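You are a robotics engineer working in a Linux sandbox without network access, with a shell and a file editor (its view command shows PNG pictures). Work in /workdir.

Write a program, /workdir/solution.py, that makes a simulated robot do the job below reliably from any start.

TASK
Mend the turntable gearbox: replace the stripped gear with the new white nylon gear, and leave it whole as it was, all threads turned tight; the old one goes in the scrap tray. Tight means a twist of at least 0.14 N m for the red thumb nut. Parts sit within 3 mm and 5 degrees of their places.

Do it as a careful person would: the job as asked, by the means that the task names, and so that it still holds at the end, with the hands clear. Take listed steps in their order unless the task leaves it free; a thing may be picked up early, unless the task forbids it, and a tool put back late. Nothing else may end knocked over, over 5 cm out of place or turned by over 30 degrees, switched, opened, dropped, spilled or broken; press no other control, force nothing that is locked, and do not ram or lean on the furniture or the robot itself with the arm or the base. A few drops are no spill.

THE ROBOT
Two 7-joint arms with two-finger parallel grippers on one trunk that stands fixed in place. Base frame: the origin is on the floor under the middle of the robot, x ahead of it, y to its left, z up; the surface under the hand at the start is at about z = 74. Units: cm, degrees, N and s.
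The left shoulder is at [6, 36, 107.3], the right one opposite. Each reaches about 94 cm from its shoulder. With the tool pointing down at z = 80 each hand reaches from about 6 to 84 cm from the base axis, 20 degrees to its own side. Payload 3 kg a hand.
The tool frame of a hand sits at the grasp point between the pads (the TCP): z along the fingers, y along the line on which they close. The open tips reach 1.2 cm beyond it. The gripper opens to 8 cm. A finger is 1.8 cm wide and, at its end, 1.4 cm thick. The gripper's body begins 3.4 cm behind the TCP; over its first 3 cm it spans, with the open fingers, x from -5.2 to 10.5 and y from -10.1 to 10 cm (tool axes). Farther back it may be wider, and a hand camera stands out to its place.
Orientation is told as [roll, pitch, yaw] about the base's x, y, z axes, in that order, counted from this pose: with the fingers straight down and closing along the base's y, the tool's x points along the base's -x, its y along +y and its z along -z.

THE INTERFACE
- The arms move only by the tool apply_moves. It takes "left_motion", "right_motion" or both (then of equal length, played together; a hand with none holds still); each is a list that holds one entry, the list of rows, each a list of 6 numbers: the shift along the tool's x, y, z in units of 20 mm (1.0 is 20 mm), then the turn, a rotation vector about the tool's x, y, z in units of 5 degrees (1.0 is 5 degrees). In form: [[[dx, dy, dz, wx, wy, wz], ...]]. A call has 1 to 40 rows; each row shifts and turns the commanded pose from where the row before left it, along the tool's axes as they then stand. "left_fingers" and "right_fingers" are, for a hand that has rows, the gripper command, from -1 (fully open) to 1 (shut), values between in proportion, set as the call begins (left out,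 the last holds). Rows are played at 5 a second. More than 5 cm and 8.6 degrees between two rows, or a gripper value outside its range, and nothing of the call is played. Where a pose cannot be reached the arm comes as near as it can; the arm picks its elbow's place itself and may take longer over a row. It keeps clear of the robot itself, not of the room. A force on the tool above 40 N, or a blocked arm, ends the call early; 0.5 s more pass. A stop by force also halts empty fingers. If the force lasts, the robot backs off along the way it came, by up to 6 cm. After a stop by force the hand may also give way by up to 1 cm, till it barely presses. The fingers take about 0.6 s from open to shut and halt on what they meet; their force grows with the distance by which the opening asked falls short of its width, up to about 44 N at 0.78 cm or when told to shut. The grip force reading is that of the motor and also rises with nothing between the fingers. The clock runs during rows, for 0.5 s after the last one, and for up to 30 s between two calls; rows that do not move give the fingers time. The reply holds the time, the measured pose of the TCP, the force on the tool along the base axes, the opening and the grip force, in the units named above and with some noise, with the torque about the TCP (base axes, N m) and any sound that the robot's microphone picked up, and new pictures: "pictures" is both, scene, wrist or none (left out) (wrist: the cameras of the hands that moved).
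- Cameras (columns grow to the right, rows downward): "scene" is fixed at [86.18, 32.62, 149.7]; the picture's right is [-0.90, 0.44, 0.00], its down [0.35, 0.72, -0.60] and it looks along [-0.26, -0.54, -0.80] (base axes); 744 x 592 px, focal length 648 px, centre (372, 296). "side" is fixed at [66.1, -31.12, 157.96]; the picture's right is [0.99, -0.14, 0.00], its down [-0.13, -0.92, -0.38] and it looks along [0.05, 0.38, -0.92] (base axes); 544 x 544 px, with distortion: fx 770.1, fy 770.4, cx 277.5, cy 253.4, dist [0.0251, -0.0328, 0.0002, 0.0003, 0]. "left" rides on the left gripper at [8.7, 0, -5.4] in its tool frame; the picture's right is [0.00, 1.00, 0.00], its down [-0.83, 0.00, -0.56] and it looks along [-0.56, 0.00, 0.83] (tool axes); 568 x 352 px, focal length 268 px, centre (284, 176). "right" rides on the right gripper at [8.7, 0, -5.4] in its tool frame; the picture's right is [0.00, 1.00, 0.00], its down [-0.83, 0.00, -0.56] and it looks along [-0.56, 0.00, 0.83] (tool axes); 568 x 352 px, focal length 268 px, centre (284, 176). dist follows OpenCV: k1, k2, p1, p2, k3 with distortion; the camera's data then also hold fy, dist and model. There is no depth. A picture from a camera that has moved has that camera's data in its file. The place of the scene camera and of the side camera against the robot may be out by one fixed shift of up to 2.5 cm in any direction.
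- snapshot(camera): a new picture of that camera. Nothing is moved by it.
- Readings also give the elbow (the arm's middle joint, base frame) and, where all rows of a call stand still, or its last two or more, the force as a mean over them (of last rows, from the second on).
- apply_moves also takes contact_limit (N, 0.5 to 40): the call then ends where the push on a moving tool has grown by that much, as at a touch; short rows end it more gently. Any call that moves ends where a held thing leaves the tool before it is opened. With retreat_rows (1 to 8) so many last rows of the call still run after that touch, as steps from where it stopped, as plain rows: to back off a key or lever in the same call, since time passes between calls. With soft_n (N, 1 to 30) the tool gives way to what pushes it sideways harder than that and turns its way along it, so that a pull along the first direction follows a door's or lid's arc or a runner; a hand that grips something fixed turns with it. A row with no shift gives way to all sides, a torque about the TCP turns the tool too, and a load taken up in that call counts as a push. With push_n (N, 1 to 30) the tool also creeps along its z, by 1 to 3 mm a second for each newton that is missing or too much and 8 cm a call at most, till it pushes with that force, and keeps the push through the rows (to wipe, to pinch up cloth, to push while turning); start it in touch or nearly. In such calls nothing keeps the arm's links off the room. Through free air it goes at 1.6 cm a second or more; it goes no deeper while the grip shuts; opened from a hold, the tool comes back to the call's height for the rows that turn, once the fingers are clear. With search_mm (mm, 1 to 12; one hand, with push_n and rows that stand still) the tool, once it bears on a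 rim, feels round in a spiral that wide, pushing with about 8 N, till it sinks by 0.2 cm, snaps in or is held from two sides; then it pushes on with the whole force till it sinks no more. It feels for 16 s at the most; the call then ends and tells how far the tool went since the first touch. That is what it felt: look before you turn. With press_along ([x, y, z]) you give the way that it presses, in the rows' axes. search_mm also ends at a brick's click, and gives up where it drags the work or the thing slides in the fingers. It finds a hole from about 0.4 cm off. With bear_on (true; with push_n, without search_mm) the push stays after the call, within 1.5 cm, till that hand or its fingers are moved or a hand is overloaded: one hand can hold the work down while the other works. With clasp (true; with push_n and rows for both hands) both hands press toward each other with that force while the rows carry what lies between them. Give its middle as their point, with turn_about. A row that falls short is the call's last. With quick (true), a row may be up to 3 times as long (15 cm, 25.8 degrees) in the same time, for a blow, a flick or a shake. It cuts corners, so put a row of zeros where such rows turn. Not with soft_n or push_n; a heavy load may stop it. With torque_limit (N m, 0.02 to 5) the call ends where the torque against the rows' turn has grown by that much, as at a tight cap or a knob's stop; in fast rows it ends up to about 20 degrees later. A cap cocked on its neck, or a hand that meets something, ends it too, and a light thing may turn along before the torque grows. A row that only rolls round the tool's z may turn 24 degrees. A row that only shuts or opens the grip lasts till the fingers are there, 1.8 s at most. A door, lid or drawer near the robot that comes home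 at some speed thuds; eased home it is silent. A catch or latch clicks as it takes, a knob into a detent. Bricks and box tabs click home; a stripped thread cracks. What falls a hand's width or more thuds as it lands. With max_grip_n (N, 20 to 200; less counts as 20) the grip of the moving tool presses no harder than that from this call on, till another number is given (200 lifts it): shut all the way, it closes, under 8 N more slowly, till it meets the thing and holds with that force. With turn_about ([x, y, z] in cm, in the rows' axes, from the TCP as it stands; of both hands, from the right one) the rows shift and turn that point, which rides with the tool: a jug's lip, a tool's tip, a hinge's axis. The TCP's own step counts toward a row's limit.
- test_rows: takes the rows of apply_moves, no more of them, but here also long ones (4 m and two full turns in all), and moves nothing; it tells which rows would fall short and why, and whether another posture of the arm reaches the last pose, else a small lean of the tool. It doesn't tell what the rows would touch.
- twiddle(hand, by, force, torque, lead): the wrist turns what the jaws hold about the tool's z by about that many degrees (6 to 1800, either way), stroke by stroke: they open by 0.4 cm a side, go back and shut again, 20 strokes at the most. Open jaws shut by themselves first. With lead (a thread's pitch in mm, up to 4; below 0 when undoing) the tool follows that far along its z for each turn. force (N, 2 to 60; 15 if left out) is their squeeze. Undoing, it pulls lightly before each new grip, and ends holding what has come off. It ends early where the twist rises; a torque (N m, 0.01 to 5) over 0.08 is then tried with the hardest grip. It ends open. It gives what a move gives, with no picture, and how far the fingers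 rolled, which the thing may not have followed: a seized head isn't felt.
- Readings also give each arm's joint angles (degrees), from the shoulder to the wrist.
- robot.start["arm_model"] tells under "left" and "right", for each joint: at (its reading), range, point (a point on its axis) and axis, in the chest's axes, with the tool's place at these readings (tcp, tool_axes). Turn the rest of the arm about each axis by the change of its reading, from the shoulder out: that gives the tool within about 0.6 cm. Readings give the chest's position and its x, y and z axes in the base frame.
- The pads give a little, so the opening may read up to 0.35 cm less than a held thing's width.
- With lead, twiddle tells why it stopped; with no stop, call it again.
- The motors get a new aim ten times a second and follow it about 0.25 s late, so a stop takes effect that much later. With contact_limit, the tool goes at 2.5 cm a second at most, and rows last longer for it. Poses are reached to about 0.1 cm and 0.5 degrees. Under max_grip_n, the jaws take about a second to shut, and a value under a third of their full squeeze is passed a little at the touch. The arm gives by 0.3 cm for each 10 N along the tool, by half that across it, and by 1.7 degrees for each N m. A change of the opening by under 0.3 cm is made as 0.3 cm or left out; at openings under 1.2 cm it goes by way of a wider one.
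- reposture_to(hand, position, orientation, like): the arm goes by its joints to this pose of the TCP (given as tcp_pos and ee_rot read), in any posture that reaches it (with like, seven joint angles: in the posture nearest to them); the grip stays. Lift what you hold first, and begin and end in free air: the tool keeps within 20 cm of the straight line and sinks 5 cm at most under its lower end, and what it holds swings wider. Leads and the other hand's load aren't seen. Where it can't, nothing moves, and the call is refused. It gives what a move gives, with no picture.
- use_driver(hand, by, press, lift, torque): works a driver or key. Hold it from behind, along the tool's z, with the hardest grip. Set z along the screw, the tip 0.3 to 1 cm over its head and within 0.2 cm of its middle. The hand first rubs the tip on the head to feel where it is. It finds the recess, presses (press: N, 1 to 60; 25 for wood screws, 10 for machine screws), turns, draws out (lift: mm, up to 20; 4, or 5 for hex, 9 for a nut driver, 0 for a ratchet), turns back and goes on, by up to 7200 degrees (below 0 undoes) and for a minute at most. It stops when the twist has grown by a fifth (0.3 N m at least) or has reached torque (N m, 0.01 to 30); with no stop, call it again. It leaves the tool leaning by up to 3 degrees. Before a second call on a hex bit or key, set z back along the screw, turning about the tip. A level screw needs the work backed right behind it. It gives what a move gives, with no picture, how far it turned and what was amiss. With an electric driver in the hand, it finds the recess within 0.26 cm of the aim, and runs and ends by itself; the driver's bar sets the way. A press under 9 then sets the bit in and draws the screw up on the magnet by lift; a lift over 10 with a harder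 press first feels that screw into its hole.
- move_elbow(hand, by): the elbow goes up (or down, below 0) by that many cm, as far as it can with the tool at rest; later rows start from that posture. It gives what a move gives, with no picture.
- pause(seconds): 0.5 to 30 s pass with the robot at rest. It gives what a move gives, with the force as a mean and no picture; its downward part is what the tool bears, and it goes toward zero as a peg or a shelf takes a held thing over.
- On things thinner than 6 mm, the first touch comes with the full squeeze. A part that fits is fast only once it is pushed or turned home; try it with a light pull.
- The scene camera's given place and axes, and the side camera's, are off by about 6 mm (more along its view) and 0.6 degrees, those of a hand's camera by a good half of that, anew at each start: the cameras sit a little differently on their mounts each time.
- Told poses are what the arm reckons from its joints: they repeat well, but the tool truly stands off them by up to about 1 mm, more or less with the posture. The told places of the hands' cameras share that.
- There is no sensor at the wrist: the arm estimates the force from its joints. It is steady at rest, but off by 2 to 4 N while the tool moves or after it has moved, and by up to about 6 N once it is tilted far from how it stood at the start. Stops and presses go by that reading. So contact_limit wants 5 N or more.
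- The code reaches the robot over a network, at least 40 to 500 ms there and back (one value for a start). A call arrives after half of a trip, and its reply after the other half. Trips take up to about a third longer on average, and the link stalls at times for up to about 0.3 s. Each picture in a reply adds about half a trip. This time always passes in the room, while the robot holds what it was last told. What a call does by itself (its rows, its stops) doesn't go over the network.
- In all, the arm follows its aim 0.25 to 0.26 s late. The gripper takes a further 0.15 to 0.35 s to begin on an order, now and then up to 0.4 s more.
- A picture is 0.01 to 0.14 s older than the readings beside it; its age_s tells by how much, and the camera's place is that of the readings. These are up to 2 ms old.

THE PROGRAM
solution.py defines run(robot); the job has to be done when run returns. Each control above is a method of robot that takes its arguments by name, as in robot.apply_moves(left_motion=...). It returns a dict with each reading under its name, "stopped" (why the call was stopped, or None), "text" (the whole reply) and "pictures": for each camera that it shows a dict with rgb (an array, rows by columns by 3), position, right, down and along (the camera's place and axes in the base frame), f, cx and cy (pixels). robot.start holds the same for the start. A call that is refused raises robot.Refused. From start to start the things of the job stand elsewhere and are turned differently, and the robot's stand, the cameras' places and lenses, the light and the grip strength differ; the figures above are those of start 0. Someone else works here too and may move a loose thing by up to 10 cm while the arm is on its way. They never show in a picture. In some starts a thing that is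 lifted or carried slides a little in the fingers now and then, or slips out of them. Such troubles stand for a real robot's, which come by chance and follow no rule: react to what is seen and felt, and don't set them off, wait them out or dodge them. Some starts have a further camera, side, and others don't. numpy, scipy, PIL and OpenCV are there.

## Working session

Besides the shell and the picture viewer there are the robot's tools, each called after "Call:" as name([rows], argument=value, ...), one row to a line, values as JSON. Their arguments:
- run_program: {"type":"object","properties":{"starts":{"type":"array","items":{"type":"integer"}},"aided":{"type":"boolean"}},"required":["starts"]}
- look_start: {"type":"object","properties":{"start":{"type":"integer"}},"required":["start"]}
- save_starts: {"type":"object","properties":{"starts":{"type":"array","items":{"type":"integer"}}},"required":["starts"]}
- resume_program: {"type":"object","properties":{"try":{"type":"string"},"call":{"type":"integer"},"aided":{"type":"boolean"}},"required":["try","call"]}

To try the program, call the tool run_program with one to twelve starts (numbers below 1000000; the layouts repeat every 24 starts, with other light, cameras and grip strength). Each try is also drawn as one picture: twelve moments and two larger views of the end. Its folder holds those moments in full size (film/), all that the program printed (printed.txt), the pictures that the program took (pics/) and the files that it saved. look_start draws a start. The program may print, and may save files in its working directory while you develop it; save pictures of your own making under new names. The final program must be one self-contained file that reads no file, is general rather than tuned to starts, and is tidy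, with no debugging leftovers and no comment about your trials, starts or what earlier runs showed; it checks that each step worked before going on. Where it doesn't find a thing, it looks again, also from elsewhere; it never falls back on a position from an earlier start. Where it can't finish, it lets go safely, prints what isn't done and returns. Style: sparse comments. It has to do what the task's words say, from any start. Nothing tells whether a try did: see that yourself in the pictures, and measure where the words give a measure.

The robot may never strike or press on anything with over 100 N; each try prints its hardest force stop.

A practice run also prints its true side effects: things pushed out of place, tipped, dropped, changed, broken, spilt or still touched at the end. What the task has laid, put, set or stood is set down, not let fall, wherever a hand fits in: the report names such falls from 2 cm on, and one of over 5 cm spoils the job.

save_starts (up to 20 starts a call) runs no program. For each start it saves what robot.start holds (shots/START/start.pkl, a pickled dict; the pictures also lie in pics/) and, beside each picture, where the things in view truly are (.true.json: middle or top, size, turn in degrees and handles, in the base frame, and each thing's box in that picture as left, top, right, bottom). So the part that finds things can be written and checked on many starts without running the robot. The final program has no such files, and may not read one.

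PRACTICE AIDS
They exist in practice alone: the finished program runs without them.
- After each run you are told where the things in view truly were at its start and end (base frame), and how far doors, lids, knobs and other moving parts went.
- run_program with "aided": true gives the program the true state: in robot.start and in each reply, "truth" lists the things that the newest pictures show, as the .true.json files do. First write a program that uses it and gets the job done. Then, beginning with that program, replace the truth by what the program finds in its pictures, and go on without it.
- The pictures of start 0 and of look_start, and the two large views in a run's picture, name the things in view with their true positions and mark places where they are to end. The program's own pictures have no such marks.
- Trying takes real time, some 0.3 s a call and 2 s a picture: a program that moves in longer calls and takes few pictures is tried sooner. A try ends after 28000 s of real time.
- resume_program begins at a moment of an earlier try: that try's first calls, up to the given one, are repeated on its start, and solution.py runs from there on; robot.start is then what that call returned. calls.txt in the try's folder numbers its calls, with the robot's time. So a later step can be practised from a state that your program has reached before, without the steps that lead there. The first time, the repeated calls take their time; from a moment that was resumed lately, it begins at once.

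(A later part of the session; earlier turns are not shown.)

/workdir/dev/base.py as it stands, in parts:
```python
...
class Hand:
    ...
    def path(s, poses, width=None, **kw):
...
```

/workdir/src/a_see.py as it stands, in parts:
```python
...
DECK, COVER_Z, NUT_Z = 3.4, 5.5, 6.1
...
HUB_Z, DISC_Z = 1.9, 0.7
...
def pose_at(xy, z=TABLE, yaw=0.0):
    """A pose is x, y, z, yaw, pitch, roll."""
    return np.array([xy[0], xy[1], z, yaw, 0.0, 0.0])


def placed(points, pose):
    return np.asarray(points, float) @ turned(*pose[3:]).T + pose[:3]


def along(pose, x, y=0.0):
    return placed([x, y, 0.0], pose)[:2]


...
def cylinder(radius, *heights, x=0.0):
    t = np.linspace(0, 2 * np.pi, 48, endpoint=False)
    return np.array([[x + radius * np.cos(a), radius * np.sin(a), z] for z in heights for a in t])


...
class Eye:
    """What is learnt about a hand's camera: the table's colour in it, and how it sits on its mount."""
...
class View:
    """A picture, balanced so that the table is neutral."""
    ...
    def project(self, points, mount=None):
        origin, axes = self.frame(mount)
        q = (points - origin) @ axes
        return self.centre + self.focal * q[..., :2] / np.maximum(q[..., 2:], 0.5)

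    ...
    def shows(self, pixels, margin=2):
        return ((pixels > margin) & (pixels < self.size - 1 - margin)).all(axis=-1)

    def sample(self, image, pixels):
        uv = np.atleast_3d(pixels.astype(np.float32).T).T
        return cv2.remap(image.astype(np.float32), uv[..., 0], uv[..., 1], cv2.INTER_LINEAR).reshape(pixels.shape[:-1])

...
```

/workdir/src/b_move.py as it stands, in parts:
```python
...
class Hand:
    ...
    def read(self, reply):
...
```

View /workdir/runs/026_start10/film.png

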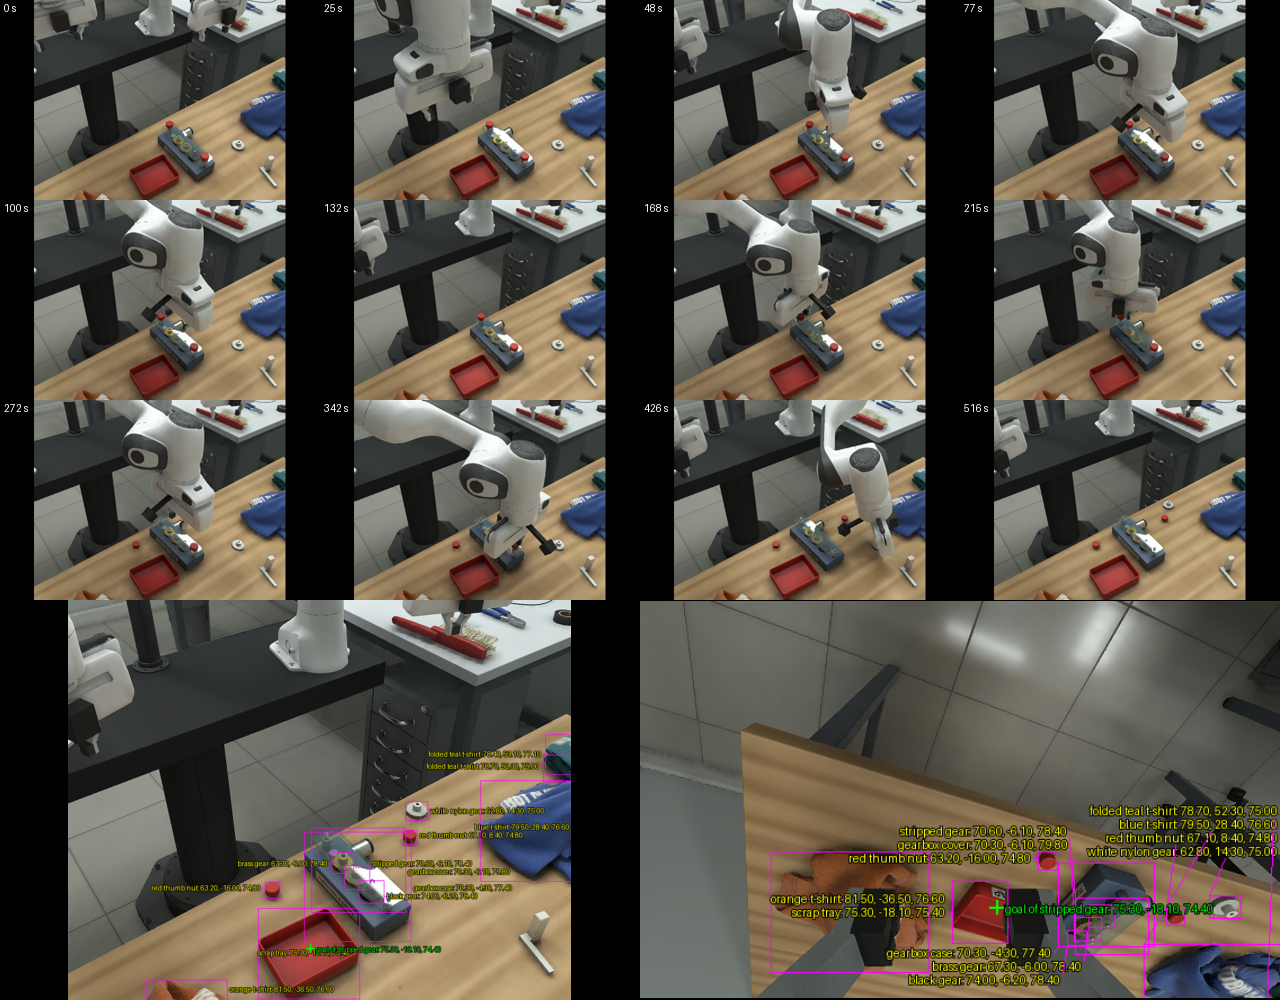

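```bash
cd /workdir; sed -n 276,280p runs/026_start10/calls.txt | cut -c1-200; cat > solution.py <<'E'
import numpy as np, pickle
def run(robot):
    for i in range(13):
        r = robot.apply_moves(left_motion=[[[0,0,-0.1,0,0,0]]])
        print(r['left_tcp_pos'], r['left_force'], r['left_grip_width'], (r['stopped'] or '')[:50])
    s = robot.snapshot(camera='left')
    print([(t['name'][:12], t['centre'], t['yaw'], t['tilt']) for t in s['truth'] if 'gearbox' in t['name'] and 'centre' in t])
E
```

```text
276 471.1 s apply_moves
277 473.0 s apply_moves
278 475.6 s apply_moves
279 476.8 s apply_moves
280 481.8 s apply_moves
```

Call:
resume_program(try="runs/026_start10", call=277, aided=true)

```text
start 10: the program ran to its end; ended at 483 s after 14 calls; force stops 0; side effects: drive cover is still touched; picture: runs/027_start10/film.png
truly, at the start (base frame, cm): gearbox case middle [74.3, -4.9, 77.4], turned 0.0 degrees; brass gear middle [71.3, -6.7, 78.4], turned 0.0 degrees; white nylon gear middle [81.1, 8.6, 75.0], turned 1.0 degrees; black gear middle [78.0, -6.7, 78.4], turned 0.0 degrees; gearbox cover middle [74.3, -6.7, 79.8], turned 0.0 degrees; red thumb nut middle [67.1, -6.7, 80.9], turned 0.0 degrees; red thumb nut middle [81.5, -6.7, 80.9], turned 0.0 degrees; stripped gear middle [74.6, -6.7, 78.4], turned 0.0 degrees; scrap tray top [75.3, -18.1, 74.4], turned -96.0 degrees; blue t-shirt middle [79.5, 28.4, 76.6], its own corners (two of the hem, then the upper outer ends) [[70.7, 33.1, 74.2], [82.3, 21.3, 74.2], [84.2, 23.5, 75.6], [77.3, 35.8, 74.1]], the middle of its top edge [90.2, 22.0, 74.8], 20% lying open; rack jaw middle [93.5, 7.5, 76.5], turned 165.0 degrees; scrap tray middle [75.3, -18.1, 75.4], turned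 -96.0 degrees
truly, at the end (base frame, cm): gearbox case middle [70.4, -5.0, 77.4], turned 1.0 degrees; brass gear middle [67.4, -6.8, 78.4], turned 1.0 degrees; white nylon gear middle [62.8, 14.3, 75.0], turned -64.0 degrees; black gear middle [74.1, -6.8, 78.4], turned 1.0 degrees; gearbox cover middle [70.3, -6.9, 81.4], turned 1.0 degrees; red thumb nut middle [63.2, -16.0, 74.8], turned -102.0 degrees; red thumb nut middle [67.1, 8.4, 74.8], turned 65.0 degrees; stripped gear middle [70.7, -6.8, 78.4], turned 1.0 degrees; scrap tray top [75.3, -18.1, 74.4], turned -96.0 degrees; scrap tray middle [75.3, -18.1, 75.4], turned -96.0 degrees; rack jaw middle [93.5, 7.5, 76.5], turned 165.0 degrees; orange t-shirt middle [81.5, -36.5, 76.6], its own corners (two of the hem, then the upper outer ends) [[82.9, -26.6, 74.2], [75.8, -41.6, 74.2], [78.5, -42.6, 75.6], [87.7, -31.9, 74.1]], the middle of its top edge [79.1, -48.8, 74.8], 20% lying open; blue t-shirt middle [79.5, 28.4, 76.6], its own corners (two of the hem, then the upper outer ends) [[70.7, 33.1, 74.2], [82.3, 21.3, 74.2], [84.2, 23.5, 75.6], [77.3, 35.8, 74.1]], the middle of its top edge [90.2, 22.0, 74.8], 20% lying open
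[69.67, -6.81, 80.15] [0.5, -0.4, -0.3] 4.36 
[69.68, -6.79, 80.36] [0.5, -0.4, -1.1] 4.36 
[69.68, -6.79, 80.55] [0.2, -0.7, -0.2] 4.36 
[69.69, -6.79, 80.77] [-0.1, -0.7, -0.6] 4.36 
[69.65, -6.78, 81.02] [0.5, -1.0, 0.0] 4.42 
[69.69, -6.77, 81.2] [0.6, -0.7, -0.1] 4.32 
[69.67, -6.78, 81.39] [0.2, -0.3, -0.6] 4.32 
[69.68, -6.78, 81.58] [1.0, -0.5, -0.8] 4.32 
[69.69, -6.77, 81.76] [0.7, -0.8, -0.5] 4.32 
[69.68, -6.76, 82.01] [-0.2, -0.6, 0.5] 4.32 
[69.68, -6.78, 82.24] [-0.3, -1.3, -0.7] 4.32 
[69.64, -6.85, 82.43] [0.8, -0.3, -1.3] 4.32 
[69.62, -6.84, 82.62] [0.1, -0.9, 0.7] 4.32 
[('gearbox case', [70.4, -5.0, 77.4], 1.0, 0), ('gearbox cove', [70.3, -6.9, 81.4], 1.0, 0)]
```

```bash
cd /workdir; cat > dev/held.py <<'E'
import sys,re,glob,numpy as np
for d in sorted(glob.glob('runs/%s_start*'%sys.argv[1]), key=lambda s:int(s.split('start')[1])):
    out=[]; last={}
    for l in open(d+'/log.txt'):
        if re.search(r'> (pick|take_|scrap_)',l): last={}
        m=re.search(r'#(\d+) PIC (\d+) (\w+) HELD (\w+) \[([^]]*)\] tilt (\d+)',l)
        if m:
            v=np.array(m[5].split(),float); k=m[4]; t=int(m[6])
            nom={'thumb':(0,0,-0.7),'nylon':(0,0,-1.1),'stripped':(0,0,-1.1),'gearbox':(0.8,0,-0.2)}[k]
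            dv=v-nom
            if k=='thumb' and -0.6<dv[2]<0: dv[2]=0
            if np.abs(dv).max()>0.27 or t>2: out.append('#%s %s %s t%d'%(m[1],k[:5],np.round(v,1).tolist(),t))
    print(d.split('start')[1], '; '.join(out))
E
python dev/held.py 026; python dev/held.py 024;  python dev/held.py 025
```

```text
0 #304 strip [-0.2, 0.0, -1.4] t0
4 #268 nylon [-0.4, -0.0, -1.2] t1
5 #216 nylon [-0.4, -0.1, -1.2] t0
7 #300 strip [0.7, -0.0, -1.1] t0; #304 strip [0.7, -0.0, -1.0] t0
8 
9 
10 #261 nylon [-0.5, -0.0, -1.5] t0
11 #256 nylon [0.6, 0.0, -1.1] t0
12 
13 
14 
15 #264 strip [0.5, -0.0, -1.2] t0; #268 strip [0.6, 0.0, -1.1] t0
0 
2 
4 
5 
6 
7 
8 
9 
10 
11 
12 
13 
0 
2 
6 #256 strip [0.5, 0.1, -1.1] t0; #260 strip [0.5, 0.0, -1.1] t0
```

```bash
cd /workdir; for r in 026_start7 026_start15 025_start6 026_start8; do echo == $r; awk '/^> scrap_old/{f=1} /> set_down/{if(f)exit} f' runs/$r/log.txt | grep -vE "fit " | sed -E 's/^ *//; s/F \[([^,]*), ([^,]*), ([^]]*)\]/F \1 \2 \3/' | cut -c1-130 | tail -9; done
```

```text
== 026_start7
#291 535 r  [70.1, -6.22, 79.94] [-0.1, -0.4, -1.7] F -1.4 0.3 1.5 w 2.97 0.1 contact_limit=10.00 
#292 536 r  [70.1, -6.25, 79.6] [-0.1, -0.4, -1.7] F -0.1 -0.1 1.1 w 2.97 0.0  
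#293 538 r  [70.1, -6.3, 79.62] [0.1, 0.0, -1.7] F -0.8 1.1 0.1 w 2.97 0.0  
#294 539 r  [70.11, -6.33, 79.47] [0.1, 0.0, -1.7] F -0.7 -1.2 0.2 w 2.97 0.1  
#295 540 r  [70.14, -6.39, 79.51] [0.1, 0.0, -1.7] F -0.7 -2.7 1.0 w 1.35 39.5 max_grip_n=40.00 fingers=1.00 
#296 543 r  [70.16, -6.34, 82.73] [0.1, 0.0, -1.7] F 0.2 0.9 -1.4 w 1.35 40.2  
#297 544 r  [70.17, -6.35, 85.64] [0.1, 0.0, -1.7] F -1.0 -0.6 -1.2 w 1.35 39.7  
#298 546 r  [72.01, -22.09, 87.54] [0.0, 0.1, 11.7] F -1.1 0.9 0.7 w 1.35 39.6  
#300 PIC 46 right HELD stripped [ 0.69 -0.01 -1.06] tilt 0 stripped(72.7, -21.9, 86.5, 13.0, 0)
== 026_start15
#255 478 r  [67.53, 1.71, 85.59] [0.2, -0.2, -7.9] F 0.5 -0.2 1.6 w 2.83 0.2 fingers=0.30 
#256 481 r  [67.64, 1.68, 79.91] [0.2, -0.2, -7.9] F 0.0 -0.9 0.6 w 2.83 0.0 contact_limit=10.00 
#257 482 r  [67.6, 1.74, 79.58] [0.2, -0.2, -7.9] F 0.5 -0.5 0.0 w 2.83 0.0  
#258 483 r  [67.55, 1.65, 79.53] [0.2, -0.2, -7.9] F -0.1 -0.7 0.5 w 2.83 0.0  
#259 485 r  [67.55, 1.67, 79.52] [-0.2, 0.1, -7.9] F -0.7 -0.2 0.4 w 1.36 43.0 max_grip_n=40.00 fingers=1.00 
#260 487 r  [67.55, 1.65, 82.73] [-0.2, 0.1, -7.9] F 0.0 -0.6 -1.4 w 1.36 43.7  
#261 489 r  [67.6, 1.65, 85.62] [-0.2, 0.1, -7.9] F 0.6 -0.1 -0.3 w 1.36 43.1  
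#262 491 r  [71.09, -13.54, 87.65] [-0.1, -0.2, 18.7] F -1.1 0.8 0.0 w 1.36 42.7  
#264 PIC 34 right HELD stripped [ 0.52 -0.03 -1.15] tilt 0 stripped(71.6, -13.4, 86.5, 19.0, 0)
== 025_start6
#247 512 r  [69.19, 8.1, 79.48] [0.0, 0.1, 2.0] F 0.3 -3.2 -2.6 w 2.82 0.0  
#248 514 r  [69.18, 8.08, 79.48] [0.0, 0.0, 1.5] F 1.6 -1.1 -1.6 w 2.82 0.1  
#249 515 r  [69.19, 8.06, 79.49] [0.0, 0.0, 1.5] F -0.3 0.0 -0.3 w 2.82 0.0  
#250 517 r  [69.2, 8.06, 79.48] [0.0, 0.0, 2.0] F 0.0 -2.0 0.0 w 2.82 0.0  
#251 518 r  [69.24, 7.99, 79.51] [-0.1, 0.0, 2.0] F 0.3 -4.5 -0.8 w 1.36 37.2 max_grip_n=40.00 fingers=1.00 
#252 521 r  [69.19, 7.99, 82.7] [0.0, 0.0, 2.0] F 1.8 -1.0 -1.4 w 1.36 36.9  
#253 522 r  [69.19, 8.01, 85.49] [0.0, 0.0, 2.0] F -0.5 0.5 -4.0 w 1.36 37.1  
#254 525 r  [78.02, -6.28, 87.57] [-0.5, 0.0, 22.5] F -0.6 -0.1 -2.4 w 1.36 37.4  
#256 PIC 34 right HELD stripped [ 0.52  0.06 -1.06] tilt 0 cover(62.1, 30.7, 86.3, 80.0, 0) stripped(78.5, -6.0, 86.5, 23.0, 0)
== 026_start8
#284 500 r  [68.5, -1.63, 79.56] [0.0, -0.5, -9.1] F 0.8 -1.2 4.2 w 2.76 0.0  
#285 502 r  [68.54, -1.6, 79.55] [0.3, -0.1, -9.6] F -0.7 -0.5 3.6 w 2.76 0.4  
#286 503 r  [68.57, -1.64, 79.56] [0.3, -0.1, -9.6] F 0.9 -1.6 1.5 w 2.76 0.1  
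#287 504 r  [68.57, -1.65, 79.56] [-0.1, 0.2, -9.6] F -0.2 -1.4 4.0 w 2.76 0.1  
#288 505 r  [68.57, -1.66, 79.57] [-0.1, 0.1, -9.3] F -1.2 -2.8 5.4 w 1.36 36.0 max_grip_n=40.00 fingers=1.00 
#289 508 r  [68.57, -1.66, 82.72] [-0.1, 0.1, -9.3] F 1.2 -2.2 1.4 w 1.36 36.0  
#290 509 r  [68.59, -1.6, 85.56] [-0.1, 0.1, -9.3] F 2.2 -1.6 -0.8 w 1.36 35.8  
#291 511 r  [69.01, -13.97, 87.53] [-0.1, 0.5, 19.5] F 0.0 -0.8 0.3 w 1.36 35.6  
#293 PIC 46 right HELD stripped [ 0.2  -0.03 -1.15] tilt 0 stripped(69.2, -13.9, 86.4, 19.0, 0)
```

```bash
cd /workdir; cat > dev/locerr.py <<'E'
import sys,re,glob,numpy as np
for d in sorted(glob.glob('runs/%s_start*'%sys.argv[1]), key=lambda s:int(s.split('start')[1])):
    out=[]; tr=None; step=''; hand=''; sc=''
    for l in open(d+'/log.txt'):
        m=re.search(r'case\(([^)]*)\)',l)
        if m:
            x,y,z,yaw,t=map(float,m[1].split(',')); a=np.radians(yaw); tr=(x+1.8*np.sin(a),y-1.8*np.cos(a),yaw)
        m=re.match(r'> (\w+)',l)
        if m: step=m[1]
        m=re.search(r'> locate (\w)',l)
        if m: hand=m[1]
        m=re.search(r'< locate .*case \[([^]]*)\]',l)
        if m:
            v=np.array(m[1].split(),float); e=v[:2]-tr[:2]; a=np.radians(tr[2])
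            ex,ey=e[0]*np.cos(a)+e[1]*np.sin(a),-e[0]*np.sin(a)+e[1]*np.cos(a)
            out.append('%s%s%+.0f%+.0f'%({'draw_near':'D','take_nut_off':'N','take_cover_off':'C','scrap_old_gear':'S','fit_new_gear':'G','put_cover_on':'K','put_nut_on':'P','put_back':'B'}.get(step,step[:3]),hand,ex*10,ey*10))
    print(d.split('start')[1], ' '.join(out))
E
python dev/locerr.py 026; grep -c "search_mm" runs/026_start*/log.txt | sed 's/.*start//; s/.log.txt//' | tr '\n' ' '
```

```text
0 Dr+1-2 Dr+1-2 Nr+1-2 Nr+1-1 Cl+0-1 Cl+0-1 Sr+2-2 Gr+1-1 Kl+0-1 Pr+1-1 Pr+1-1 Br+1-1 Br+1-1
4 Dl-1+0 Dl-1+0 Nl-1+0 Nl-1-0 Cl-1-1 Cl-1-0 Sr-1-1 Gr-1-1 Kl-0-1 Pl-0-0 Pl-1+1 Bl-1-0 Bl-1-0
5 Nr-1+0 Nr-1+0 Cl+0+1 Cl+0-0 Sr-1+0 Gr-1+0 Kl+1-0 Pr-1+0 Pr-2+1
7 Dr-1+1 Dr-0+2 Nr-1+2 Nr-1+2 Cl+1+1 Cl+1+1 Sr-0+2 Gr+0+2 Kl+1+1 Pr-0+2 Pr-1+1 Br-0+1 Br-1+1
8 Dl+1+1 Dl+2+1 Nr-1+0 Nr-2+0 Cl+1+2 Cl+1+1 Sr-1+0 Gr-1+0 Kl+1+1 Pr-1+0 Pr-1+0 Bl+1+1 Bl+1+1
9 Nr-1-1 Nr-1-1 Cl+0+0 Cl+1+0 Sr-0-1 Gr-0-1 Kl+1+0 Pr-0-1 Pr-1-1
10 Dr+1+0 Dr+0-1 Nr+0-0 Nr+1-1 Cl+0-0
11 Dr+2+0 Dr+1+1 Nr+1+1 Nr+2+0 Cl-1-0 Cl-0-0 Sr+1+1 Gr+1+1 Kl-0-0 Pr+2+0 Pr+1+0 Br+1+1 Br+2+1
12 Dl-0+1 Dl-0+1 Nl-0+1 Nl+0+1 Cl+0+1 Cl+0+1 Sr-0-1 Gr-0-1 Kl+0+1 Pl+0+1 Pl-0+1 Bl+0+1 Bl-0+2
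13 Nl+2+1 Nl+1+1 Cl+2+1 Cl+1+2 Sr-1+0 Gr-1-0 Kl+1+2 Pl+1+2 Pl+2+1
14 Nl-0+0 Nr+0-1 Cl-0+0 Cl-0+1 Sr+0-1 Gr+0-1 Kl-0+1 Pl-0+0 Pr+1-1
15 Nl-0+1 Nl-0+0 Cl+0+0 Cl+0+0 Sr+1+0 Gr+1+0 Kl-0+0 Pl+0+0 Pl-1+0
0:0 10:0 11:1 12:0 13:0 14:1 15:1 4:0 5:0 7:1 8:0 9:1 
```

```bash
cd /workdir; for s in 7 9 11 14 15; do echo == $s; awk '/^> fit_new_gear/{f=1} /^> put_nut_on/{f=0} f' runs/026_start$s/log.txt | grep -E "HELD|search_mm" | sed -E 's/^ *//; s/ F \[.*search_mm=5.00//; s/tilt ([0-9]*).*/t\1/' | cut -c1-130; done
```

```text
== 7
#322 PIC 50 right HELD nylon [ 0.13 -0.04 -1.07] t0
#326 PIC 51 right HELD nylon [ 0.06 -0.06 -1.09] t0
#329 PIC 52 right HELD nylon [ 0.08 -0.05 -1.08] t0
#341 622 r  [70.65, -6.43, 79.44] [0.1, -0.4, -5.3] the right tool went since the first touch: [0.44, -0.13, -2.51] | stopped in r
#348 PIC 53 left HELD gearbox [ 0.86 -0.07 -0.21] t1
#351 PIC 54 left HELD gearbox [ 0.72 -0.06 -0.18] t0
== 9
#281 PIC 38 right HELD nylon [ 0.04 -0.03 -1.09] t0
#285 PIC 39 right HELD nylon [ 0.14  0.05 -1.09] t0
#288 PIC 40 right HELD nylon [ 0.01  0.09 -1.05] t0
#298 521 r  [64.88, -5.62, 79.5] [0.3, -0.5, 23.1] the right tool went since the first touch: [-0.07, -0.07, 0.0] | stopped in row
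#305 PIC 41 left HELD gearbox [ 0.8  -0.05 -0.13] t0
#308 PIC 42 left HELD gearbox [ 0.78  0.02 -0.17] t0
== 11
#325 PIC 50 right HELD nylon [-0.21 -0.08 -1.07] t0
#329 PIC 51 right HELD nylon [-0.23  0.09 -1.11] t0
#332 PIC 52 right HELD nylon [-0.16 -0.06 -1.04] t0
#350 PIC 53 left HELD gearbox [ 0.76  0.06 -0.29] t0
#353 PIC 54 left HELD gearbox [ 0.78  0.04 -0.35] t0
#363 623 l  [69.41, -8.71, 80.13] [-0.3, 0.1, 34.5] the left tool went since the first touch: [0.03, 0.06, 0.01] | stopped in row 
== 14
#285 PIC 38 right HELD nylon [ 0.1   0.11 -1.07] t0
#289 PIC 39 right HELD nylon [ 0.11  0.08 -1.05] t0
#292 PIC 40 right HELD nylon [-0.05  0.08 -1.06] t0
#301 537 r  [66.81, -0.36, 79.46] [0.1, 0.0, -9.5] the right tool went since the first touch: [-0.01, -0.03, -2.34] | stopped in r
#308 PIC 41 left HELD gearbox [ 0.81  0.05 -0.21] t0
#311 PIC 42 left HELD gearbox [ 0.74 -0.02 -0.16] t0
== 15
#286 PIC 38 right HELD nylon [-0.05  0.04 -1.06] t0
#290 PIC 39 right HELD nylon [ 0.03  0.04 -1.04] t0
#293 PIC 40 right HELD nylon [-0.09  0.02 -1.03] t0
#299 554 r  [68.16, 1.6, 79.45] [0.2, 0.1, -10.1] the right tool went since the first touch: [0.58, -0.11, -2.51] | stopped in row
#306 PIC 41 left HELD gearbox [ 0.8  -0.01 -0.15] t1
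#309 PIC 42 left HELD gearbox [ 0.78 -0.06 -0.24] t1
```

```bash
cd /workdir; for d in runs/026_start* runs/025_start*; do echo -n "${d##*start}: "; grep -m1 "< map_table" $d/log.txt | sed -E 's/.*case (\[[^]]*\]).*/\1/' | tr '\n' ' '; grep -m1 -o "case([^)]*)" $d/log.txt; done; cat dev/t2.py dev/ov.py | head -50
```

```text
0: [80.76 -6.32  3.32] case(79.3, -4.3, 77.4, 3.0, 0)
10: [74.44 -6.95 -0.19] case(74.3, -4.9, 77.4, 0.0, 0)
11: [ 73.53 -10.6   33.48] case(72.6, -8.9, 77.4, 34.0, 0)
12: [76.99  4.14 17.83] case(76.1, 5.8, 77.4, 18.0, 0)
13: [67.81  9.09  4.87] case(67.0, 10.6, 77.4, 6.0, 0)
14: [ 66.53  -0.44 348.88] case(66.9, 1.6, 77.4, -11.0, 0)
15: [ 68.74   1.71 171.57] case(68.2, 3.3, 77.4, -8.0, 0)
4: [ 71.23   5.02 328.51] case(72.4, 6.7, 77.4, -32.0, 0)
5: [ 66.03 -10.86 343.83] case(66.8, -9.7, 77.4, -17.0, 0)
7: [ 75.47  -7.97 175.97] case(74.2, -6.3, 77.4, -1.0, 0)
8: [ 74.37   0.14 351.27] case(74.8, 2.1, 77.4, -8.0, 0)
9: [65.3  -5.56 21.2 ] case(64.3, -3.7, 77.4, 21.0, 0)
0: [80.8  -6.37  3.39] case(79.3, -4.3, 77.4, 3.0, 0)
2: [ 66.65  -2.53 346.09] case(66.8, -0.7, 77.4, -14.0, 0)
6: [ 70.58   7.84 182.04] case(69.3, 9.8, 77.4, 3.0, 0)
import sys,pickle,time; sys.path.insert(0,'src')
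from a_see import *
np.set_printoptions(precision=2,suppress=True,linewidth=200)
def load(f,eye):
    d=pickle.load(open(f,'rb')); v=View(d[0],eye); v.truth=d[3]; v.pic=d[0]; v.tcp=d[1]; return v
def T(v,n): return [x for x in v.truth if x['name']==n and 'centre' in x]
if __name__=='__main__':
  for st in range(12):
    for h in 'rl':
        eye=Eye(); t0=time.time()
        v=load(f'runs/011_start{st}/{h}o.pkl',eye)
        c=T(v,'gearbox cover')[0]; tc=np.array([*c['centre'][:2],c['yaw']])
        r=[fit([v],[BODY],p,FLAT,(12,6,3,2)) for p in v.blobs('blue',76,(14,25),(5,14))]
        p,s=max(r,key=lambda x:x[1]); p[3]=wrap(p[3],tc[2],180)
        out='%d %s case n=%d %s %.2f 2nd %.2f'%(st,h,len(r),p[[0,1,3]]-tc,s,sorted([0]+[x[1] for x in r])[-2])
        vs=[load(f'runs/011_start{st}/{h}v{k}.pkl',eye) for k in range(5)]
        p,s=fit(vs,[BODY]+SEATED_NUTS,p,FLAT,(20,12,6,3,2,2),True)
        out+=' cal %s %.2f mount %s'%(p[[0,1,3]]-tc,s,eye.mount)
        e=np.array([fit([w],[BODY],p,FLAT,(4,2,2))[0]-p for w in vs])[:,[0,1,3]]
        e2=np.array([fit([w],SEATED_NUTS,p,FLAT,(4,2,2))[0]-p for w in vs])[:,[0,1,3]]
        print(out,'body',np.abs(e).max(0),'nuts',np.abs(e2).max(0),'%.1fs'%(time.time()-t0))
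import cv2,numpy as np
def overlay(v,items,sc=2,gamma=0.7,reach=3,box=None):
    im=(255*(v.pic['rgb'][:,:,::-1]/255.)**gamma).astype(np.uint8)
    im=cv2.resize(im,None,fx=sc,fy=sc,interpolation=cv2.INTER_CUBIC)
    P=lambda p:tuple(np.round(((p+.5)*sc-.5)*16).astype(int).tolist())
    for sh,pose in items:
        _,px,n=v.outline(sh,pose)
        for p in px:
            if np.abs(p).max()<2000: cv2.circle(im,P(p),16,(0,255,0),-1,cv2.LINE_AA,4)
        if reach:
            _,q,n,_=v.edges(sh,pose,reach)
            for p in q: cv2.circle(im,P(p),16,(255,0,255),-1,cv2.LINE_AA,4)
    if box is not None:
        x,y,w,h=[int(a*sc) for a in box]
        im=cv2.copyMakeBorder(im,h,h,w,w,cv2.BORDER_CONSTANT)[max(0,y+h-h//2):y+h+h//2,max(0,x+w-w//2):x+w+w//2]
    return im
def grid(ims,cols,f='v/m.png'):
    h=max(i.shape[0] for i in ims); w=max(i.shape[1] for i in ims)
    ims=[np.pad(i,((0,h-i.shape[0]),(0,w-i.shape[1]),(0,0))) for i in ims]
    while len(ims)%cols: ims.append(np.zeros_like(ims[0]))
    cv2.imwrite(f,np.vstack([np.hstack(ims[i:i+cols]) for i in range(0,len(ims),cols)]))
```

```bash
cd /workdir; cat dev/t8.py | head -20; cat > dev/lib.py <<'E'
import sys,pickle,re,glob; sys.path.insert(0,'/workdir/src'); sys.path.insert(0,'/workdir/dev')
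import numpy as np, cv2
src=''.join(open('/workdir/src/'+f).read() for f in ('a_see.py','b_move.py','c_job.py'))
exec(src,globals())
from ov import *
np.set_printoptions(precision=2,suppress=True,linewidth=200)
def mounts(run):
    for l in open('runs/%s/log.txt'%run):
        m=re.search(r'< calibrate .*mounts \[([^]]*)\] \[([^]]*)\]',l)
        if m: return {'left':np.array(m[1].split(),float),'right':np.array(m[2].split(),float)}
def pics(run):
    return {int(m[1]):m[2] for m in (re.search(r'PIC (\d+) (\w+)',l) for l in open('runs/%s/log.txt'%run)) if m}
def load(run,n,cal=True):
    d=pickle.load(open('runs/%s/p%03d.pkl'%(run,n),'rb')); eye=Eye()
    if d[5][0] is not None: eye.tint=d[5][0].copy()
    eye.mount=d[5][1].copy()
    if cal and not eye.mount.any():
        m=mounts(run)
        if m: eye.mount=m[pics(run)[n]]
    v=View(d[0],eye); v.truth=d[3]; v.pic=d[0]; v.tcp=d[1]; v.rot=d[2]; v.w=d[4]; return v
def T(v,n): return [x for x in v.truth if x['name']==n and 'centre' in x]
def true_case(v):
    c=T(v,'gearbox case')[0]; p=pose_at(c['centre'],yaw=c['yaw']); p[:2]=along(p,0,-1.8); return p
E
cat > dev/t20.py <<'E'
exec(open('dev/lib.py').read())
for run in sorted(glob.glob('runs/026_start*')):
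    run=run[5:]; out=[]
    for n in range(1,17):
        v=load(run,n)
        if not T(v,'gearbox case'): out.append(np.nan); continue
        c=true_case(v)
        rgb=v.pic['rgb'].astype(np.float32)+6
        def val(x):
            px=v.project(placed(np.vstack([cylinder(r,DECK+DISC_Z,x=x) for r in (0.9,1.1)]),c))
            if not v.shows(px).all(): return np.nan
            return np.median(v.sample(-v.channels['cool'],px))
        out.append(val(-3.3)-val(3.3))
    print(run[4:], ' '.join('%4.0f'%o for o in out))
E
python dev/t20.py
```

```text
import sys; sys.path.insert(0,'dev')
from t2 import *; from ov import *
def eye_of(run,hand):
    import re
    l=[x for x in open(run+'/log.txt') if 'mounts' in x][-1]
    m=re.findall(r'\[([^\]]*)\]',l.split('mounts')[1])
    e=Eye(); e.mount=np.array(m[hand=='r'].split(),float)
    load(run+('/p001.pkl' if hand=='l' else '/p005.pkl'),e)
    return e
if __name__=='__main__':
    e=eye_of('runs/018_start3','l'); v=load('runs/018_start3/p037.pkl',e)
    a=overlay(v,[(s,pose_at((63.5,2.8),yaw=58)) for s in BODY+seated_nut(-7.2)])
    e=eye_of('runs/018_start0','l'); v=load('runs/018_start0/p031.pkl',e)
    b=overlay(v,[(s,pose_at((76.8,10.8))) for s in DISC+BORE])
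    print(list(v.blobs('grey', TABLE + 0.6, (1, 16), (1, 15))))
    grid([a,b],1)
start0  nan   12   18   16    9   20   19   60   20   16   17  nan   17   15   15   36
start10  nan  nan    9   17   16   29   17   21   16   14   14   12   17   22  -10   39
start11  nan  nan   17   18   93   44   35   20   21   18   18  nan   21   17   50    2
start12   12   25   19   23   10   23   15   37   20   21   20   16   17   17   21  nan
start13   15  nan   22   23  nan  nan   16   24   19   19   14   58   19   18   25  -59
start14  nan  nan   21   27  nan  nan   19   25   21   19   25   59   17   18   36   48
start15   16  nan   21   25  nan  nan   17   21   22   20   27   49   15   19   32   46
start4   19   31   23   19  nan  nan   17   21   20   18   26   57   19   20   38   44
start5  nan  nan   15   20   30  nan   32   27   20   19   26   49   19   29  -35   44
start7  nan  nan   11   19   22   37   21   24   17   15   16   17   21   27   18   51
start8   11   19   16   27   18   32   22   19   20   17   23   42   18   20  -79   47
start9  nan  nan   17   20   20  nan   27   22   18   18   20   26   18   21   51  -55
```

```bash
cd /workdir; awk '/^> take_nut_off/{n++} n==1' runs/026_start14/log.txt | grep -vE "fit |identify|< (locate|sight|stroke)" | sed -E 's/^ *//; s/F \[([^,]*), ([^,]*), ([^]]*)\]/Fz \3/; s/\] \[[^,]*, [^,]*,/ yaw/' | cut -c1-110 | awk 'NR>8' | awk '(NR<12)||(NR>46 && NR<76)'; for d in runs/026_start*; do grep -o "white([^)]*)" $d/log.txt | head -2 | tr '\n' ' '; echo; done | head -12
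```

```text
#60 101 l  [59.42, 1.3, 85.38 yaw 162.2] Fz 0.9 w 3.58 0.0 fingers=0.10 
#61 103 l  [59.44, 1.29, 81.91 yaw 162.3] Fz 0.5 w 3.58 0.0 contact_limit=10.00 
#62 104 l  [59.44, 1.28, 81.59 yaw 162.3] Fz 0.7 w 3.58 0.0  
#63 105 l  [59.44, 1.23, 81.61 yaw 161.8] Fz 0.7 w 3.58 0.0  
#64 106 l  [59.42, 1.22, 81.66 yaw 161.7] Fz 0.4 w 3.58 0.2  
< over_nut [59.46  1.21] 
#65 107 l  [59.42, 1.23, 81.69 yaw 161.8] Fz 0.7 w 2.04 42.9 max_grip_n=40.00 fingers=1.00 
#66 110 l  [59.42, 1.19, 81.71 yaw -153.1] Fz 0.5 w 2.04 42.8  
#67 112 l  [59.54, 1.27, 81.76 yaw 42.0] Fz 1.0 w 2.04 43.0  
> stroke left first nut [59.46  1.21] 81.67 1
#68 113 l  [59.44, 1.28, 81.68 yaw 41.9] Fz -0.4 w 3.65 0.1 fingers=0.10 
ANCHORED True base 0.3
> stroke left first nut [59.46  1.21] 82.13 1
#99 183 l  [59.42, 1.25, 82.78 yaw 42.0] Fz -0.2 w 3.58 0.1 fingers=0.10 
#100 186 l  [59.49, 1.27, 82.52 yaw 161.4] Fz 0.0 w 3.58 0.1  
#101 188 l  [59.43, 1.17, 82.54 yaw 161.9] Fz 0.4 w 2.06 24.2 max_grip_n=25.00 fingers=1.00 
#102 191 l  [59.2, 1.15, 82.57 yaw 42.1] Fz -1.0 w 2.06 24.7  
#103 193 l  [59.49, 1.26, 83.07 yaw 41.8] Fz -8.4 w 2.06 24.3  
#105 195 l  [59.38, 1.27, 82.87 yaw 41.7] Fz -4.8 w 2.06 24.9  
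ANCHORED True base 0.3
> stroke left first nut [59.46  1.21] 82.20 1
#106 197 l  [59.39, 1.25, 82.91 yaw 41.7] Fz -1.0 w 3.58 0.1 fingers=0.10 
#107 200 l  [59.44, 1.3, 82.7 yaw 161.6] Fz -0.4 w 3.58 0.0  
#108 201 l  [59.46, 1.34, 82.67 yaw 161.9] Fz 0.0 w 2.04 23.8 max_grip_n=25.00 fingers=1.00 
#109 204 l  [59.32, 1.27, 82.81 yaw 42.1] Fz 1.1 w 2.04 24.4  
#110 206 l  [59.45, 1.22, 83.69 yaw 41.8] Fz 0.0 w 2.04 24.5  
#112 208 l  [59.45, 1.23, 83.97 yaw 41.8] Fz 0.6 w 2.04 23.8  
#114 210 l  [59.44, 1.23, 84.31 yaw 41.8] Fz 0.6 w 2.04 23.4  
ANCHORED False base 0.0
> put_aside left first nut
> free_spot [59.44  1.23 84.29 41.8   0.1   0.  ] first nut [[left,0.00]]
< free_spot [59.44 13.23] 
> set_down left [59.44 13.23] 74.00 [arr,arr]
#116 213 l  [59.44, 1.23, 86.03 yaw 41.8] Fz 0.5 w 2.04 23.9  
#117 217 l  [59.5, 13.32, 85.94 yaw -53.1] Fz 1.1 w 2.04 24.5  
#118 221 l  [59.53, 13.25, 76.97 yaw -53.0] Fz 2.5 w 2.04 24.0 contact_limit=10.00 
#120 PIC 19 left HELD thumb [ 0.08  0.04 -1.19] tilt 0 case(66.8, 1.7, 77.4, -11.0, 0) cover(66.4, -0.1, 79.8,
#121 226 l  [59.51, 13.2, 75.98 yaw -53.1] Fz 0.8 w 2.04 24.0 contact_limit=6.00 stopped in row 14 (left hand)
#122 227 l  [59.46, 13.2, 75.98 yaw -53.1] Fz 0.8 w 2.04 24.3 contact_limit=6.00 stopped in row 4 (left hand):
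#123 228 l  [59.46, 13.2, 75.98 yaw -53.1] Fz 0.5 w 3.55 0.1 fingers=0.10 
white(76.8, 10.8, 75.0, -8.0, 0) white(59.6, 5.8, 76.0, -108.0, 0) 
white(81.1, 8.6, 75.0, 1.0, 0) white(62.7, 14.3, 75.0, -64.0, 0) 
white(79.4, 5.0, 75.0, -14.0, 0) white(63.8, 5.3, 75.2, 48.0, 0) 
white(73.8, 19.2, 75.0, -24.0, 0) white(59.0, 14.0, 76.1, -107.0, 0) 
white(79.1, 22.2, 75.0, -2.0, 0) white(58.1, -4.6, 76.1, -44.0, 0) 
white(78.4, 14.4, 75.0, -32.0, 0) white(60.4, -16.7, 76.0, -143.0, 0) 
white(73.8, 17.3, 75.0, -25.0, 0) white(60.5, -11.9, 75.9, -119.0, 1) 
white(84.1, 21.1, 75.0, 13.0, 0) white(63.4, -13.6, 75.4, -62.0, 1) 
white(77.2, 7.3, 75.0, -25.0, 0) white(59.9, 5.1, 75.3, -95.0, 0) 
white(76.1, 4.4, 75.0, -5.0, 0) white(58.6, 2.5, 76.1, 85.0, 0) 
white(76.2, 16.4, 75.0, -16.0, 0) white(56.2, 8.9, 76.1, -118.0, 0) 
white(77.8, 13.9, 75.0, 25.0, 0) white(60.2, 7.8, 76.1, -75.0, 0) 
```

```bash
cd /workdir; awk '/^> take_nut_off/{n++} n==1' runs/026_start14/log.txt | grep -E "^ *(#|> stroke)" | awk '/stroke/{printf "\nstroke %s:", $(NF-1); next} {match($0,/, [0-9.]*\] \[/); printf " %s", substr($0,RSTART+2,RLENGTH-5)}' | head -12; echo; sed -n '/#9[4-8] /p' runs/026_start14/log.txt | cut -c1-140
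```

```text
 97.96 85.89  85.87  85.38 81.91 81.59 81.61 81.66 81.69 81.71 81.76
stroke 81.67: 81.68 81.63 81.65 81.71
stroke 81.73: 81.83 81.86 81.83 81.9
stroke 81.80: 81.9 81.88 81.92 81.98
stroke 81.87: 82.11 82.05 82.03 82.1
stroke 81.93: 82.15 82.15 82.15 82.2
stroke 82.00: 82.27 82.26 82.27 82.33
stroke 82.07: 82.46 82.38 82.39 82.47 82.84 82.69
stroke 82.13: 82.78 82.52 82.54 82.57 83.07 82.87
stroke 82.20: 82.91 82.7 82.67 82.81 83.69 83.97 84.31 86.03 85.94 76.97  75.98 75.98 75.98 78.43 85.48 85.47 
    #94 174 l  [59.42, 1.29, 82.39] [0.0, 0.0, 162.0] F [-0.3, 0.5, 0.0] w 2.09 24.5 max_grip_n=25.00 fingers=1.00 
    #95 177 l  [59.53, 1.32, 82.47] [-0.2, 0.2, 42.1] F [3.7, -0.7, 1.1] w 2.06 24.4  
  #96 179 l  [59.5, 1.32, 82.84] [0.4, 0.3, 42.2] F [0.0, 1.1, -10.4] w 2.09 24.7  
  #98 181 l  [59.4, 1.26, 82.69] [0.0, 0.2, 42.0] F [-2.3, 1.9, -5.2] w 2.06 24.6  
```

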